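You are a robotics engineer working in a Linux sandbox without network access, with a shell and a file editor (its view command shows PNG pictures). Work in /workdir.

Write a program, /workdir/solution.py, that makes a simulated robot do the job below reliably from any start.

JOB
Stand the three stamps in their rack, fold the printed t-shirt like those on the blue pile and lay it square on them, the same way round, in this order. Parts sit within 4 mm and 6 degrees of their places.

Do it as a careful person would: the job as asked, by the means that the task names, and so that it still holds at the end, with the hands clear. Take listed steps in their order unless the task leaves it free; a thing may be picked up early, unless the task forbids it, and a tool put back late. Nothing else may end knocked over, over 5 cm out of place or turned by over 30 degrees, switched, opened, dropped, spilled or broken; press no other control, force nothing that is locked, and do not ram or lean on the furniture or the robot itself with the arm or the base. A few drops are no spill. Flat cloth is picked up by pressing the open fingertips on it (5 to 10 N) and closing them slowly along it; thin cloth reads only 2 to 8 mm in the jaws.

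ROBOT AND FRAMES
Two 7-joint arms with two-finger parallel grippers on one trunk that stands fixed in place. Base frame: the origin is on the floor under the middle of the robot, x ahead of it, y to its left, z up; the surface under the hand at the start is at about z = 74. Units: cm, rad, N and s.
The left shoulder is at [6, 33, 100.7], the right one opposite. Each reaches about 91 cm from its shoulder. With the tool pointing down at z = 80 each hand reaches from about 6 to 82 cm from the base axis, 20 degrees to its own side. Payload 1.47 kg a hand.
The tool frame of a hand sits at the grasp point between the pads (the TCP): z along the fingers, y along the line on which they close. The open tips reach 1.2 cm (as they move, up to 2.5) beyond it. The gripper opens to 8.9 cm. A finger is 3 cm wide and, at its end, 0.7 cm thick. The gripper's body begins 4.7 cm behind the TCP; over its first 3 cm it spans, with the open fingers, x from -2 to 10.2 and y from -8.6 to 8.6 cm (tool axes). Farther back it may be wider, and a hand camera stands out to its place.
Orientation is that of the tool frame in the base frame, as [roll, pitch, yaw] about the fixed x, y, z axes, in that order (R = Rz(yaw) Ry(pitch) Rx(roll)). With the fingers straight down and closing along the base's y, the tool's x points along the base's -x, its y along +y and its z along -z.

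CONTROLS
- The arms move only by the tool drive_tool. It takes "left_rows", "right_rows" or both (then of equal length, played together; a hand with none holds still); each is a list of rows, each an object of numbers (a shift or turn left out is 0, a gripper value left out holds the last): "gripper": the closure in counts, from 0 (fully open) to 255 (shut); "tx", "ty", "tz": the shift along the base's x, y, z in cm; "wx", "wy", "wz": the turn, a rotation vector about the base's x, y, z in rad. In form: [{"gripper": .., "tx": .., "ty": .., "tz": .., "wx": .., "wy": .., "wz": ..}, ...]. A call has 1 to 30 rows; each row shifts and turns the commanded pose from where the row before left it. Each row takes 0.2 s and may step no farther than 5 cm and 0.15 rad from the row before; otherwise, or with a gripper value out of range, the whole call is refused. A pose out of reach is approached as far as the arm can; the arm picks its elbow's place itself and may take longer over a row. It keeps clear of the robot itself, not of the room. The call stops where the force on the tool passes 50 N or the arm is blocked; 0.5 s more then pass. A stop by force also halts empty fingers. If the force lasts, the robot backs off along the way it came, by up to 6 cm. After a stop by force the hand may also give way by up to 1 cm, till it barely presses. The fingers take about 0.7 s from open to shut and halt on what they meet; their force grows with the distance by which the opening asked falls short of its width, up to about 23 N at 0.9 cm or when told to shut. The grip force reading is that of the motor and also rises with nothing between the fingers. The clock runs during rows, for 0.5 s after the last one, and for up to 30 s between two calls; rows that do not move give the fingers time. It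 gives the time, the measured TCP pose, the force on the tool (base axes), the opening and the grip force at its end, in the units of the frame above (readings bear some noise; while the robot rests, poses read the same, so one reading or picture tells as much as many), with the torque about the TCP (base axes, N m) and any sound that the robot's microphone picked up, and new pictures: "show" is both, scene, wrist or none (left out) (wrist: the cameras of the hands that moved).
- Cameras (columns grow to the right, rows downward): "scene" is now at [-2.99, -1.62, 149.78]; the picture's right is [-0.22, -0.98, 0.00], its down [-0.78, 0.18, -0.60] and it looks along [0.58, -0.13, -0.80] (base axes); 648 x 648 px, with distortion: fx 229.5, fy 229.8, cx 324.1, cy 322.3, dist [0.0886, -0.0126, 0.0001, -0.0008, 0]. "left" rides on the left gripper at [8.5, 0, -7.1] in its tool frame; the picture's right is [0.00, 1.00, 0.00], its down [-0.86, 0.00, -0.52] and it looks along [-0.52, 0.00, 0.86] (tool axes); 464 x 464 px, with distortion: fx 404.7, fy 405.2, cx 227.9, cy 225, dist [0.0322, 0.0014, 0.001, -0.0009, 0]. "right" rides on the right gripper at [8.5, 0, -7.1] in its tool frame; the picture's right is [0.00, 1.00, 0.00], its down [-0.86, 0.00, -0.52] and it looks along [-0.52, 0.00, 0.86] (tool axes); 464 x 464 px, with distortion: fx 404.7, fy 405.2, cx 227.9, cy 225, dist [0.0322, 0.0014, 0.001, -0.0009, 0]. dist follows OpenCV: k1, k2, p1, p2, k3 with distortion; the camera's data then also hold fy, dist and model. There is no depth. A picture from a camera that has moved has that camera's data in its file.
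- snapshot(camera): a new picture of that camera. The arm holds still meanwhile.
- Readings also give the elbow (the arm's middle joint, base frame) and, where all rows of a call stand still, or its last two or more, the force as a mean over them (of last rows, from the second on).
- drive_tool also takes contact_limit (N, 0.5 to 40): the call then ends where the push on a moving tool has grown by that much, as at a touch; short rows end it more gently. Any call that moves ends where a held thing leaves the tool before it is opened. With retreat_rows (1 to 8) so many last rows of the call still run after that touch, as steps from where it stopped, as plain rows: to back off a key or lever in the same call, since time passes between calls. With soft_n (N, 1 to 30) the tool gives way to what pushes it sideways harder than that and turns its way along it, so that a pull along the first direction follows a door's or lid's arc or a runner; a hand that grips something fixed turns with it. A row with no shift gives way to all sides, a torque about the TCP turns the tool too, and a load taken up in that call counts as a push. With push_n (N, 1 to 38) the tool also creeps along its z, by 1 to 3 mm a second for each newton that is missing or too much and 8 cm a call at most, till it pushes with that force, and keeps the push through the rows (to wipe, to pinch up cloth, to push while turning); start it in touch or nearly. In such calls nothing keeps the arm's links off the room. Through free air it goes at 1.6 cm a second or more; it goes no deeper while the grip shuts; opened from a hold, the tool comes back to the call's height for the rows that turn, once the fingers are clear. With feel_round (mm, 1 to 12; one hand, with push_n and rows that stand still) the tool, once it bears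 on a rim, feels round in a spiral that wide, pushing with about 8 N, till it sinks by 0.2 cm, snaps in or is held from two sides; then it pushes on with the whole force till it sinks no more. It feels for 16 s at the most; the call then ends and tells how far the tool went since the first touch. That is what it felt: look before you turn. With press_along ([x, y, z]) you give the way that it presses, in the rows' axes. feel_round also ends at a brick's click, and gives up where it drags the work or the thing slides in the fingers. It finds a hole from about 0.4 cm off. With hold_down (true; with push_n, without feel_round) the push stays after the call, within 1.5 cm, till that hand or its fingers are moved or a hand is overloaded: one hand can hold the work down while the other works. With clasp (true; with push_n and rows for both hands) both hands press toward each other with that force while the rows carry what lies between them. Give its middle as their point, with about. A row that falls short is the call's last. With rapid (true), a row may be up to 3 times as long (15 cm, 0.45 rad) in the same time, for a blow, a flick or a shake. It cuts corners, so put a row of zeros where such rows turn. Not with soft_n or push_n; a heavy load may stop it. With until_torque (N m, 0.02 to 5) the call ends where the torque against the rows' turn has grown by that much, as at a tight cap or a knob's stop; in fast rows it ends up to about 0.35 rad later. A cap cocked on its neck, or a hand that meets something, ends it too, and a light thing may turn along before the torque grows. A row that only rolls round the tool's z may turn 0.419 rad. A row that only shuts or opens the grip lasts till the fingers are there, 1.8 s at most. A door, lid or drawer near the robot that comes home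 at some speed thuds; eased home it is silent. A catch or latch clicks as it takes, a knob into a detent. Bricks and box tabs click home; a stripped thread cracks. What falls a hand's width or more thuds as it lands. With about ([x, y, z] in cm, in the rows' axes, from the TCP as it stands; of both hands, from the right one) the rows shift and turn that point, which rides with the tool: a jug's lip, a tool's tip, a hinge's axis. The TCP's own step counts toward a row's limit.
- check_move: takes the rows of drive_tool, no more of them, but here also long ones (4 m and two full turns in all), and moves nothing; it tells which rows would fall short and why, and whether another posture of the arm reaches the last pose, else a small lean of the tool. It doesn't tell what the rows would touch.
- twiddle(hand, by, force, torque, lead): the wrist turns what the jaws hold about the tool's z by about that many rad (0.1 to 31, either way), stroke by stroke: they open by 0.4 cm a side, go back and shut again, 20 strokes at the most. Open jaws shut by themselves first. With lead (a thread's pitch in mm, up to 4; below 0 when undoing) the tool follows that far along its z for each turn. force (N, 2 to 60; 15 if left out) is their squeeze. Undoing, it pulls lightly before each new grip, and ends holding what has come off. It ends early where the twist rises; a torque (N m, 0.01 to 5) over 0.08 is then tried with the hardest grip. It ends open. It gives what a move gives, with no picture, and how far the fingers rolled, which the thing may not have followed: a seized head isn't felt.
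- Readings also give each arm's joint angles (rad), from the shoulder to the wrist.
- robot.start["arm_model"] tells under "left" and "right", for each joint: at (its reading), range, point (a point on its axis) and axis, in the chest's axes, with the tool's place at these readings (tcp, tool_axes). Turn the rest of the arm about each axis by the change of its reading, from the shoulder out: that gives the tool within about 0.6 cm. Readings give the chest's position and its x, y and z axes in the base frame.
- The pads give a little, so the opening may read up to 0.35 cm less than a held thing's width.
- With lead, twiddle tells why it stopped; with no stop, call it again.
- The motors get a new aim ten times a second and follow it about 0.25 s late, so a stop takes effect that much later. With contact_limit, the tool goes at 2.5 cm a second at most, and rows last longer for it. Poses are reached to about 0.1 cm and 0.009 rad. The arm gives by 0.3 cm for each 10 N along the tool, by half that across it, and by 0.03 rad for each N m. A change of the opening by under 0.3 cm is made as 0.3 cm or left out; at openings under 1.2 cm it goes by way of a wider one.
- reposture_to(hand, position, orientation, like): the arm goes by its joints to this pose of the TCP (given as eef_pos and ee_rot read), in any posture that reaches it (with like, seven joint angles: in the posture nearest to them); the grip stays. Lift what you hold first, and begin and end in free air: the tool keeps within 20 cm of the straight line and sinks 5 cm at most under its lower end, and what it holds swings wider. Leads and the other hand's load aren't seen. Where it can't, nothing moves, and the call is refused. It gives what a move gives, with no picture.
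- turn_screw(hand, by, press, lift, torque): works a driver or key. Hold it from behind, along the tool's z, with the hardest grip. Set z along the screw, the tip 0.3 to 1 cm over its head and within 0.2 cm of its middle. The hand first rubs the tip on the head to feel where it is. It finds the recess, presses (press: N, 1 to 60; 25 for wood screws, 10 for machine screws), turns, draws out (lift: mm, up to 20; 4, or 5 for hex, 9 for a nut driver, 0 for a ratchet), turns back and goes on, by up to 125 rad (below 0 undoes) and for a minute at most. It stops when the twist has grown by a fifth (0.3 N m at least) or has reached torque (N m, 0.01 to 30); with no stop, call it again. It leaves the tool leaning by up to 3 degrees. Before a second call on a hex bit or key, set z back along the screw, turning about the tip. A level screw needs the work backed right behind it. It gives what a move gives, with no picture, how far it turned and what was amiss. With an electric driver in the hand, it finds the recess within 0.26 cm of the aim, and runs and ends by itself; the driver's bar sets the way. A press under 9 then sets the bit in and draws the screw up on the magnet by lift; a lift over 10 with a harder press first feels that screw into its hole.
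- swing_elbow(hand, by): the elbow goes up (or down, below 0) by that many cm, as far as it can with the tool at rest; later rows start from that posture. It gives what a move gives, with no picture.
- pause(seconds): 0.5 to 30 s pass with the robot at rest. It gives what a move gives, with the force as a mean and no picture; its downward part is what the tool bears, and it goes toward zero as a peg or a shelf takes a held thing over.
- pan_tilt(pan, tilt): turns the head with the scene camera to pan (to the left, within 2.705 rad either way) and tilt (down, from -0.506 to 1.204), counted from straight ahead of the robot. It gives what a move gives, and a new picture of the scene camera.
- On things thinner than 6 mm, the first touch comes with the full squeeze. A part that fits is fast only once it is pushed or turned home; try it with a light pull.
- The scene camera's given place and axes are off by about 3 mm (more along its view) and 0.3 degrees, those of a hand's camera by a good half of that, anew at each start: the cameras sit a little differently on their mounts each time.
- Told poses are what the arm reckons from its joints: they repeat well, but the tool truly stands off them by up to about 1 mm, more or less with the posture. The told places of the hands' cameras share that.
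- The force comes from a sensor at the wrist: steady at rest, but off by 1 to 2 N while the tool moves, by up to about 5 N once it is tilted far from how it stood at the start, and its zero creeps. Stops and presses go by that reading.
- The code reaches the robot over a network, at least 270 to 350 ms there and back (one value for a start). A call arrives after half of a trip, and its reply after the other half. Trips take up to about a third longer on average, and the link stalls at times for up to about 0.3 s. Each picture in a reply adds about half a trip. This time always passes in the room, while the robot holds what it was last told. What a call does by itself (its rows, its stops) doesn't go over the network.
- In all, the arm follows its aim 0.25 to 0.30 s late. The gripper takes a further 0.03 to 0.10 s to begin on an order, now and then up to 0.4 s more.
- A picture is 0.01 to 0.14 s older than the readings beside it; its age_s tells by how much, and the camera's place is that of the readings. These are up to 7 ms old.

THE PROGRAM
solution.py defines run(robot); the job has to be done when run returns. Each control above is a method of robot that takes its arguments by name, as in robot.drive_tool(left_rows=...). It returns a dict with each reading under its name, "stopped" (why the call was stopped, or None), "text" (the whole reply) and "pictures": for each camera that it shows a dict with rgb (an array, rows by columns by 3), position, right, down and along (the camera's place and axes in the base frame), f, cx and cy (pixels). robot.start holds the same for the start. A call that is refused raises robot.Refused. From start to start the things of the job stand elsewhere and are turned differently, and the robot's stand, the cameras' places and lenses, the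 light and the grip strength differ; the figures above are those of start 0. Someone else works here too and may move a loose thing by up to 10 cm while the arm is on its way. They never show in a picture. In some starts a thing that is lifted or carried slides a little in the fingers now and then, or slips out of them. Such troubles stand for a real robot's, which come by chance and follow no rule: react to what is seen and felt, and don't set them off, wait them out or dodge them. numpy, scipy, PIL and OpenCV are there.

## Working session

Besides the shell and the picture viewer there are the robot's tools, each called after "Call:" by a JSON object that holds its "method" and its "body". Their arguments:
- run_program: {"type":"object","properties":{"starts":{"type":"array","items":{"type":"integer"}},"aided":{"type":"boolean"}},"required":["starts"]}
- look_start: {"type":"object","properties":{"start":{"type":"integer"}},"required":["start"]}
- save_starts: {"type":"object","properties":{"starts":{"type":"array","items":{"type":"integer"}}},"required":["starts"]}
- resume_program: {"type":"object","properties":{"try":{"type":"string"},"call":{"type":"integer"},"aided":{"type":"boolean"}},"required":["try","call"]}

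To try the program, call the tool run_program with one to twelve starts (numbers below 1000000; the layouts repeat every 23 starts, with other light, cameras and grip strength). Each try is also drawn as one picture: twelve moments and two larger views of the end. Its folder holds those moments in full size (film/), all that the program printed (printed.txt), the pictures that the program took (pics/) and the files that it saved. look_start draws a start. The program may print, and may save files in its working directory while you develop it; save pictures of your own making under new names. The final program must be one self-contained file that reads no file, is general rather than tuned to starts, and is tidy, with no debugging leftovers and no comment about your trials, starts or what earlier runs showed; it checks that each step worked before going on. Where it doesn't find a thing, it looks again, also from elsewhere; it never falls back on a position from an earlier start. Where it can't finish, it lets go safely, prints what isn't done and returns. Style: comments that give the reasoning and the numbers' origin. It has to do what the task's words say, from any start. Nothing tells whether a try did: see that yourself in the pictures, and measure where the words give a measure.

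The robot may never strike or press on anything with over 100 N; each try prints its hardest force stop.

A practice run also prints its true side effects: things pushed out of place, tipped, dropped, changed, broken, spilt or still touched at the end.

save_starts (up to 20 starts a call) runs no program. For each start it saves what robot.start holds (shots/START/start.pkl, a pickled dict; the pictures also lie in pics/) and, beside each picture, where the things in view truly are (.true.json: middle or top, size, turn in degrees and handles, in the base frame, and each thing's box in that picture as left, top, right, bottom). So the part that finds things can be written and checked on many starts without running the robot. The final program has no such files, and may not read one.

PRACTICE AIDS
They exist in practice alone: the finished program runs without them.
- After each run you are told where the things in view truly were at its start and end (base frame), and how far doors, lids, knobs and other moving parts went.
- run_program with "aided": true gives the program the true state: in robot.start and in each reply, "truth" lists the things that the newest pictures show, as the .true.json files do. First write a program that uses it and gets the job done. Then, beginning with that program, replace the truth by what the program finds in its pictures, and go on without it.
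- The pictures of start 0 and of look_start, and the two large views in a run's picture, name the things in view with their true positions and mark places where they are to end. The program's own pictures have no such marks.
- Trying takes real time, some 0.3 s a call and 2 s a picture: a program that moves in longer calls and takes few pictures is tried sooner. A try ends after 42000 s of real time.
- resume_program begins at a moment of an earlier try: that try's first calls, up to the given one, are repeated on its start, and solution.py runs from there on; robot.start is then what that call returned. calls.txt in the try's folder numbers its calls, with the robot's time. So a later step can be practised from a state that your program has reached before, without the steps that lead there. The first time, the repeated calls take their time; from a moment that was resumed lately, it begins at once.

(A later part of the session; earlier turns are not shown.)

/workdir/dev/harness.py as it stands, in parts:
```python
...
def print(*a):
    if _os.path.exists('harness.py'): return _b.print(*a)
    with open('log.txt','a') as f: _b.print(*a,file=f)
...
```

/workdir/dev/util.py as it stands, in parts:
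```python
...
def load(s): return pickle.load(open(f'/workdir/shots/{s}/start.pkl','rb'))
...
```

```bash
cd /workdir/dev && cat > g1.py <<'EOF'
import numpy as np,pickle
from itertools import product
L=pickle.load(open('layouts.pkl','rb'))
def poly(ps,step=3):
    ps=np.array(ps,float); ps=ps[:,0]+1j*ps[:,1]; out=[]
    for a,b in zip(ps,np.roll(ps,-1)): out+=list(np.linspace(a,b,int(abs(b-a)/step)+2)[:-1])
    return np.array(out)
half=[(-27.7,16.65),(-1.7,16.65),(-1.5,20.5),(6.9,25.2),(12,16.6),(16.6,5.5)]
flat=poly(half+[(x,-y) for x,y in half[::-1]])
near=poly(half+[(16.6,-5.5),(15,-9.5),(-27.7,-9.5)])
SL,SR=6+33j,6-33j
def boxd(p,c,yaw,hx,hy):
    q=(p-c)*np.exp(-1j*np.radians(yaw)); dx=abs(q.real)-hx; dy=abs(q.imag)-hy
    return np.hypot(np.maximum(dx,0),np.maximum(dy,0))+np.minimum(np.maximum(dx,dy),0)
for n,hem,yc,rack,pile in L:
    front=hem-5; c0=hem+22.7+1j*yc
    G=np.array(list(product(np.arange(-14,5,1.),np.arange(-8,22,1.),np.arange(-75,-24,5.))))
    d=G[:,0]+1j*G[:,1]; a=np.radians(G[:,2])
    def at(p,s=1): return (c0+s*d)[:,None]+(np.atleast_1d(p)+5)[None]*np.exp(1j*s*a)[:,None]
    def gap(P): return np.minimum(boxd(P,rack[0]+1j*rack[1],rack[2],3.3,9.6),boxd(P,pile[0]+1+1j*(pile[1]-.3),pile[2],12,9.7)).min(1)
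    g=np.min([gap(at(flat,s)) for s in (.2,.4,.6,.8,1)],0); over=np.max([front-at(flat,s).real.min(1) for s in (.5,.75,1)],0)
    base=np.maximum(0,2-g)+np.maximum(0,over-7)+np.maximum(0,abs(at(-25-7.5j)[:,0]-SL)-69.5)+np.maximum(0,front+4-at(-25-7.5j)[:,0].real)+np.maximum(0,abs(at(11+4j)[:,0]-SR)-68)
    best=[]
    for o1,o2 in ((1,1),(1,5),(1,9),(5,5),(5,9)):
        def mv(p): return (np.atleast_1d(p)+25+7.5j)*np.exp(-1j*(o2-o1)/36)-25-7.5j-1j*o1
        v=base+np.maximum(0,abs(at(mv(11+8.5j))[:,0]-SR)-69)+np.maximum(0,front+1-at(mv(near)).real.min(1))+np.maximum(0,2-gap(at(mv(near))))
        h=np.maximum(0,abs(at(mv(-6.4+6.5j))[:,0]-SL)-69.5)
        c=30*v+4*np.minimum(h,8)+.5*abs(d)+.25*abs(G[:,2])+.6*o2
        i=c.argmin(); best.append((c[i].round(1),G[i].tolist(),o1,o2,'viol',v[i].round(1),'half',h[i].round(1),'gap',g[i].round(1),'over',over[i].round(1)))
    print(n,hem,yc,*min(best),'| nodrag',*best[0][1:2],*best[0][5:8:2])
EOF
python3 g1.py
```

```text
0 37 -20.0 55.0 [-2.0, 1.0, -30.0] 1 5 viol 1.0 half 3.1 gap 1.5 over 2.3 | nodrag [-3.0, 1.0, -35.0] 1.7 0.9
1 32 -15.0 8.0 [-1.0, 2.0, -25.0] 1 1 viol 0.0 half 0.0 gap 2.8 over 0.9 | nodrag [-1.0, 2.0, -25.0] 0.0 0.0
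2 42 -15.0 50.2 [-5.0, 13.0, -60.0] 1 5 viol 0.8 half 0.0 gap 1.2 over 3.9 | nodrag [-8.0, 21.0, -70.0] 0.8 0.0
3 42 -15.0 45.3 [-6.0, 2.0, -60.0] 1 1 viol 0.7 half 1.1 gap 1.3 over 4.6 | nodrag [-6.0, 2.0, -60.0] 0.7 1.1
4 42 -25.0 23.2 [-6.0, 14.0, -60.0] 1 1 viol 0.0 half 0.0 gap 2.7 over 4.6 | nodrag [-6.0, 14.0, -60.0] 0.0 0.0
5 42 -10.0 83.8 [-6.0, 9.0, -60.0] 1 9 viol 1.9 half 0.0 gap 0.1 over 4.6 | nodrag [-8.0, 11.0, -65.0] 3.0 0.0
6 42 -20.0 21.0 [-6.0, 9.0, -60.0] 1 1 viol 0.0 half 0.0 gap 3.6 over 4.6 | nodrag [-6.0, 9.0, -60.0] 0.0 0.0
7 37 -30.0 28.1 [-10.0, 10.0, -75.0] 1 1 viol 0.0 half 0.4 gap 2.4 over 6.3 | nodrag [-10.0, 10.0, -75.0] 0.0 0.4
8 32 -20.0 9.9 [-1.0, 6.0, -25.0] 1 1 viol 0.0 half 0.0 gap 2.1 over 0.9 | nodrag [-1.0, 6.0, -25.0] 0.0 0.0
9 42 -20.0 22.7 [-6.0, 10.0, -65.0] 1 1 viol 0.0 half 0.0 gap 2.0 over 4.3 | nodrag [-6.0, 10.0, -65.0] 0.0 0.0
10 37 -15.0 16.5 [-3.0, 6.0, -50.0] 1 1 viol 0.0 half 0.0 gap 2.3 over 2.7 | nodrag [-3.0, 6.0, -50.0] 0.0 0.0
11 47 -30.0 37.1 [-11.0, 20.0, -75.0] 1 9 viol 0.0 half 0.1 gap 2.0 over 7.0 | nodrag [-9.0, 19.0, -70.0] 0.0 2.6
12 47 -30.0 40.5 [-11.0, 18.0, -75.0] 1 9 viol 0.0 half 1.4 gap 2.5 over 7.0 | nodrag [-10.0, 18.0, -75.0] 0.0 2.8
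13 37 -30.0 22.9 [-3.0, 12.0, -45.0] 1 1 viol 0.0 half 1.2 gap 2.1 over 3.1 | nodrag [-3.0, 12.0, -45.0] 0.0 1.2
14 47 -30.0 38.8 [-9.0, 19.0, -70.0] 1 1 viol 0.0 half 2.6 gap 2.1 over 6.1 | nodrag [-9.0, 19.0, -70.0] 0.0 2.6
15 32 -10.0 10.8 [-1.0, 3.0, -25.0] 1 5 viol 0.0 half 0.0 gap 2.3 over 0.9 | nodrag [-2.0, 3.0, -35.0] 0.0 0.0
16 37 -20.0 14.4 [-3.0, 4.0, -45.0] 1 1 viol 0.0 half 0.0 gap 3.2 over 3.1 | nodrag [-3.0, 4.0, -45.0] 0.0 0.0
17 42 -10.0 96.4 [-10.0, 3.0, -75.0] 1 5 viol 2.3 half 0.0 gap -0.3 over 6.3 | nodrag [-10.0, 1.0, -75.0] 2.7 0.0
18 37 -25.0 16.6 [-3.0, 9.0, -45.0] 1 1 viol 0.0 half 0.0 gap 6.5 over 3.1 | nodrag [-3.0, 9.0, -45.0] 0.0 0.0
19 47 -25.0 28.6 [-9.0, 19.0, -70.0] 1 1 viol 0.0 half 0.0 gap 3.6 over 6.1 | nodrag [-9.0, 19.0, -70.0] 0.0 0.0
20 37 -10.0 18.8 [-4.0, 8.0, -55.0] 1 1 viol 0.0 half 0.0 gap 2.2 over 3.3 | nodrag [-4.0, 8.0, -55.0] 0.0 0.0
21 37 -20.0 16.7 [-3.0, 8.0, -45.0] 1 1 viol 0.0 half 0.0 gap 2.0 over 3.1 | nodrag [-3.0, 8.0, -45.0] 0.0 0.0
22 37 -20.0 14.4 [-3.0, 4.0, -45.0] 1 1 viol 0.0 half 0.0 gap 4.0 over 3.1 | nodrag [-3.0, 4.0, -45.0] 0.0 0.0
```

```bash
cd /workdir/runs; for s in 11 1 9; do echo $s; grep '^   T' 009_start$s/log.txt | sed -n '1,7p' | cut -c1-170; done; sed -n '/SHIRT/,$p' 009_start11/log.txt | grep '^@' | cut -c1-175 | sed -n '6,62p' | sed -E 's/ e\[[^]]*\] j\[[^]]*\]//g'
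```

```text
11
   T [68.2, -13.5, 80.5] 90.7 [[76.5, 9.6, 74.2], [64.4, 9.4, 83.1], [63.3, -25.1, 75.1], [84.8, -25.0, 74.2]] [65.7, -33.6, 81.7] 0.42 {}
   T [60.7, -13.5, 74.5] 77.1 [[74.6, 9.7, 74.2], [52.6, 9.3, 74.2], [61.3, -24.6, 74.1], [83.2, -25.0, 74.2]] [57.9, -33.6, 74.2] 0.79 {}
   T [60.7, -13.5, 74.5] 76.8 [[74.6, 9.7, 74.2], [52.5, 9.3, 74.2], [61.3, -24.6, 74.1], [83.2, -25.0, 74.2]] [57.8, -33.5, 74.2] 0.79 {}
   T [53.5, -13.5, 80.8] 91.0 [[54.7, 9.7, 83.9], [52.6, 9.1, 74.2], [61.3, -24.6, 74.3], [57.3, -24.3, 75.8]] [53.8, -33.6, 82.1] 0.23 {}
   T [60.8, -13.6, 74.8] 77.5 [[66.7, 9.5, 74.1], [52.9, 8.9, 74.2], [61.3, -24.6, 74.1], [58.3, -24.2, 74.5]] [62.6, -33.5, 74.2] 0.58 {}
   T [61.3, -13.5, 74.6] 76.8 [[66.9, 9.4, 74.2], [52.9, 8.9, 74.2], [61.3, -24.6, 74.1], [58.3, -24.2, 74.5]] [62.7, -33.4, 74.2] 0.64 {}
   T [60.6, -12.6, 88.5] 101.1 [[68.1, -8.5, 77.8], [56.0, -6.6, 79.7], [58.3, -12.1, 77.4], [67.1, -15.7, 75.0]] [62.1, -17.6, 82.4] 0.18 {}
1
   T [61.9, -12.7, 80.6] 90.9 [[70.8, 10.4, 74.2], [57.5, 10.3, 84.4], [56.4, -24.3, 75.4], [79.0, -24.2, 74.3]] [59.3, -32.6, 81.9] 0.45 {}
   T [54.3, -12.7, 74.5] 76.6 [[67.8, 10.8, 74.2], [46.3, 9.9, 74.2], [54.2, -23.1, 74.1], [77.1, -23.8, 74.2]] [51.8, -32.6, 74.2] 0.81 {}
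   T [54.3, -12.7, 74.5] 76.5 [[67.8, 10.8, 74.2], [46.2, 9.9, 74.2], [54.2, -23.1, 74.1], [77.1, -23.8, 74.2]] [51.9, -32.6, 74.2] 0.81 {}
   T [47.0, -12.6, 81.0] 91.2 [[48.1, 10.8, 85.0], [46.4, 10.1, 74.2], [54.8, -22.5, 74.1], [49.4, -23.8, 75.2]] [47.9, -32.6, 82.2] 0.24 {}
   T [53.6, -12.5, 74.7] 77.1 [[59.7, 10.8, 74.1], [46.4, 10.1, 74.2], [54.9, -22.5, 74.1], [50.9, -23.4, 74.5]] [54.4, -32.4, 74.2] 0.61 {}
   T [53.7, -12.4, 74.7] 76.6 [[59.9, 10.6, 74.2], [46.4, 10.1, 74.2], [54.9, -22.5, 74.1], [50.9, -23.3, 74.5]] [54.5, -32.3, 74.2] 0.61 {}
   T [52.9, -10.7, 88.5] 102.6 [[53.3, -2.8, 78.7], [45.8, -5.8, 80.7], [52.1, -12.1, 76.4], [59.7, -13.5, 74.7]] [50.7, -15.9, 82.4] 0.16 {}
9
   T [67.1, -12.4, 80.9] 91.5 [[74.9, 10.9, 74.2], [62.8, 10.6, 84.2], [63.5, -24.3, 75.3], [83.8, -23.8, 74.2]] [64.6, -31.9, 83.2] 0.41 {}
   T [59.7, -12.8, 74.6] 76.7 [[73.9, 10.3, 74.2], [50.8, 10.0, 74.2], [60.2, -23.9, 74.1], [81.7, -24.8, 74.2]] [56.1, -32.3, 74.2] 0.78 {}
   T [59.6, -12.8, 74.6] 76.8 [[73.7, 10.3, 74.2], [50.7, 10.0, 74.2], [60.1, -24.0, 74.1], [81.7, -24.8, 74.2]] [56.1, -32.3, 74.2] 0.79 {}
   T [52.9, -12.7, 81.0] 91.1 [[54.3, 10.4, 84.8], [50.7, 10.0, 74.2], [60.1, -23.9, 74.2], [55.7, -24.6, 76.5]] [53.5, -32.5, 80.8] 0.22 {}
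   T [59.8, -12.7, 74.8] 77.5 [[65.6, 10.2, 74.2], [50.7, 9.9, 74.2], [60.1, -23.9, 74.1], [60.9, -23.6, 75.1]] [60.7, -32.2, 74.2] 0.57 {}
   T [60.1, -12.7, 74.8] 77.4 [[65.9, 10.0, 74.2], [50.7, 9.9, 74.2], [60.1, -23.9, 74.1], [60.9, -23.6, 75.1]] [60.8, -32.2, 74.2] 0.61 {}
   T [59.8, -11.2, 88.2] 102.4 [[62.0, -4.4, 77.2], [54.9, -5.9, 79.2], [57.0, -11.8, 76.5], [66.2, -12.1, 76.0]] [61.7, -15.5, 82.5] 0.16 {}
@55 snapshot right 
@56 [154|155] repos r:[73.4, -41.93, 88.32] F[0.2, 0.6, -0.2] w8.87 
@57 [156|156] drive r:[73.4, -41.92, 88.35] F[0.3, 0.4, -0.1] w5.98 
@58 [160|159] repos l:[52.42, -16.6, 88.29] F[0.3, 0.0, -0.3] w4.22 
@59 [162|160] drive l:[52.43, -16.57, 88.32] F[0.3, 0.0, -0.1] w5.98 
@60 [164|167] drive l:[53.88, -18.17, 76.71] F[-0.1, -0.1, 0.2] w5.98 r:[73.41, -41.87, 76.75] F[0.8, 0.2, 0.3] w5.98 e[33
@61 [168|278] drive l:[63.04, -1.44, 76.31] F[-1.0, -0.7, 4.1] w5.98 r:[60.04, -31.99, 76.37] F[1.6, 0.1, 3.5] w5.98 e[25,
@62 [170|304] drive l:[62.95, -1.32, 89.68] F[0.2, 0.1, 0.0] w5.98 r:[59.78, -31.95, 89.55] F[0.2, 0.2, 0.0] w5.98 e[19, -
@63 [173|306] repos l:[35.97, 35.99, 115.97] F[0.1, -0.4, -0.4] w5.98 
@64 [176|308] drive r:[59.82, -31.92, 89.65] F[0.3, 0.2, -0.3] w8.87 
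@65 [179|310] repos r:[60.47, -28.21, 119.16] F[0.3, 0.4, -0.2] w8.87 
@66 snapshot right 
@67 [183|313] repos r:[71.74, -30.11, 88.39] F[0.5, 0.1, -0.1] w8.87 
@68 [184|315] drive r:[71.73, -30.08, 88.4] F[0.4, 0.4, -0.2] w5.98 
@69 [188|317] repos l:[52.9, -8.16, 88.3] F[0.6, 0.1, -0.7] w5.98 
@70 [191|343] drive l:[52.83, -8.25, 76.7] F[0.2, 0.2, -0.2] w5.98 r:[71.79, -30.14, 76.71] F[0.4, 0.3, -0.2] w5.98 e[32, 
@71 [195|436] drive l:[61.82, 5.03, 76.34] F[-0.8, -0.5, 3.6] w6.05 r:[59.55, -23.59, 76.39] F[1.8, 0.0, 4.0] w5.98 e[25, 
@72 [197|478] drive l:[61.79, 5.18, 89.55] F[0.1, -0.1, -0.3] w5.98 r:[59.39, -23.57, 89.53] F[0.4, 0.3, -0.4] w5.98 e[20,
@73 [201|480] repos l:[36.05, 35.91, 116.01] F[0.2, 0.0, -0.4] w5.98 
@74 [203|481] drive r:[59.36, -23.54, 89.52] F[0.4, 0.4, -0.2] w8.87 
@75 [206|484] repos r:[58.01, -21.23, 119.7] F[0.6, 0.3, -0.3] w8.87 
@76 snapshot right 
@77 [209|487] repos r:[52.84, -29.99, 88.69] F[0.5, 0.5, -0.1] w8.87 
@78 [211|488] drive r:[52.87, -29.98, 88.73] F[0.4, 0.4, -0.1] w4.52 
@79 [213|489] repos l:[52.83, 6.47, 88.74] F[0.3, 0.0, -0.1] w5.98 
@80 [214|490] drive l:[52.85, 6.49, 88.76] F[0.3, -0.3, -0.1] w4.49 
@81 [216|498] drive l:[52.76, 6.58, 76.9] F[0.6, 0.2, 0.0] w4.49 r:[52.72, -30.04, 76.96] F[0.6, 0.2, -0.2] w4.52 e[21, -
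@82 [226|736] drive l:[53.07, 6.39, 76.71] F[1.4, -0.1, 6.4] w0.31 r:[52.92, -30.01, 76.72] F[0.5, 1.3, 6.8] w0.61 e[21, 
@83 [230|832] drive l:[65.53, 6.71, 91.3] F[0.3, -0.2, -0.5] w0.31 r:[65.6, -30.07, 91.48] F[0.4, 0.6, -0.2] w0.51 e[24, 
@84 [234|925] drive l:[49.62, 6.47, 77.42] F[-0.1, 0.4, -0.1] w0.31 r:[49.68, -30.08, 77.42] F[0.8, 0.5, 0.4] w0.51 e[18,
@85 [238|976] drive l:[47.32, 6.57, 90.8] F[0.3, 0.3, 0.1] w2.24 r:[47.27, -30.06, 90.67] F[0.6, 0.3, -0.3] w2.24 e[9, -4
@86 [240|977] repos l:[36.06, 36.0, 116.09] F[0.5, -0.1, -0.4] w2.24 
@87 [242|978] drive r:[47.32, -30.09, 90.79] F[0.5, 0.2, 0.0] w8.87 
@88 [245|980] repos r:[57.9, -21.39, 120.17] F[0.4, 0.2, 0.0] w8.87 
@89 snapshot right 
@90 [247|983] repos r:[66.97, -29.67, 89.12] F[0.6, 0.2, -0.2] w8.87 
@91 [249|984] drive r:[66.94, -29.68, 89.16] F[0.4, 0.2, -0.1] w4.49 
@92 [251|985] repos l:[66.99, 6.31, 89.12] F[0.4, 0.3, -0.5] w2.24 
@93 [253|987] drive l:[66.98, 6.37, 89.12] F[0.5, 0.0, -0.1] w4.52 
@94 [254|991] drive l:[66.93, 6.42, 77.39] F[0.1, -0.1, 0.3] w4.52 r:[66.96, -29.69, 77.45] F[0.5, 0.5, -0.2] w4.49 e[29,
@95 [265|1234] drive l:[67.12, 6.34, 76.69] F[0.4, 0.6, 7.4] w0.51 r:[67.17, -29.63, 76.74] F[0.3, 0.7, 6.5] w0.41 e[29, 
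@96 [268|1318] drive l:[53.8, 6.44, 91.76] F[0.5, 0.1, -0.2] w0.48 r:[53.74, -29.7, 91.64] F[0.7, 0.5, -0.3] w0.41 e[14, 
@97 [272|1407] drive l:[67.46, 6.39, 78.01] F[0.2, 0.0, -0.3] w0.48 r:[67.51, -29.71, 78.15] F[0.6, 0.5, 0.4] w0.41 e[29,
@98 [276|1460] drive l:[67.46, 6.41, 91.23] F[0.3, 0.2, -0.5] w2.18 r:[67.44, -29.72, 91.04] F[0.6, 0.2, -0.2] w2.21 e[26
@99 [279|1462] repos l:[36.01, 36.03, 115.98] F[0.5, 0.2, -0.1] w2.18 
@100 [281|1463] drive r:[67.44, -29.71, 91.03] F[0.7, 0.2, -0.2] w8.87 
@101 [282|1465] repos r:[58.03, -20.32, 120.38] F[0.4, 0.1, 0.1] w8.87 
@102 snapshot right 
@103 [288|1469] repos l:[48.93, 21.07, 96.98] F[0.1, 0.5, -0.3] w2.18 
@104 [289|1470] drive l:[48.95, 21.06, 97.01] F[0.1, 0.7, -0.4] w8.87 
@105 [295|1474] repos r:[60.86, -11.95, 88.3] F[0.6, 0.4, -0.1] w8.87 
@106 [296|1475] drive r:[60.88, -11.84, 88.24] F[0.4, 0.4, -0.3] w8.47 
@107 [298|1482] drive r:[60.91, -12.0, 76.45] F[0.7, 0.3, 0.0] w8.47 
@108 [306|1645] drive r:[61.1, -11.89, 76.75] F[-0.5, 0.3, 7.7] w0.68 right 
@109 [309|1724] drive r:[60.67, -12.02, 101.39] F[0.8, 0.5, -0.9] w0.65 scene right 
@110 snapshot left 
@111 [315|1849] drive r:[77.85, -69.77, 101.21] F[0.6, 0.3, -0.5] w0.65 scene right 
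```

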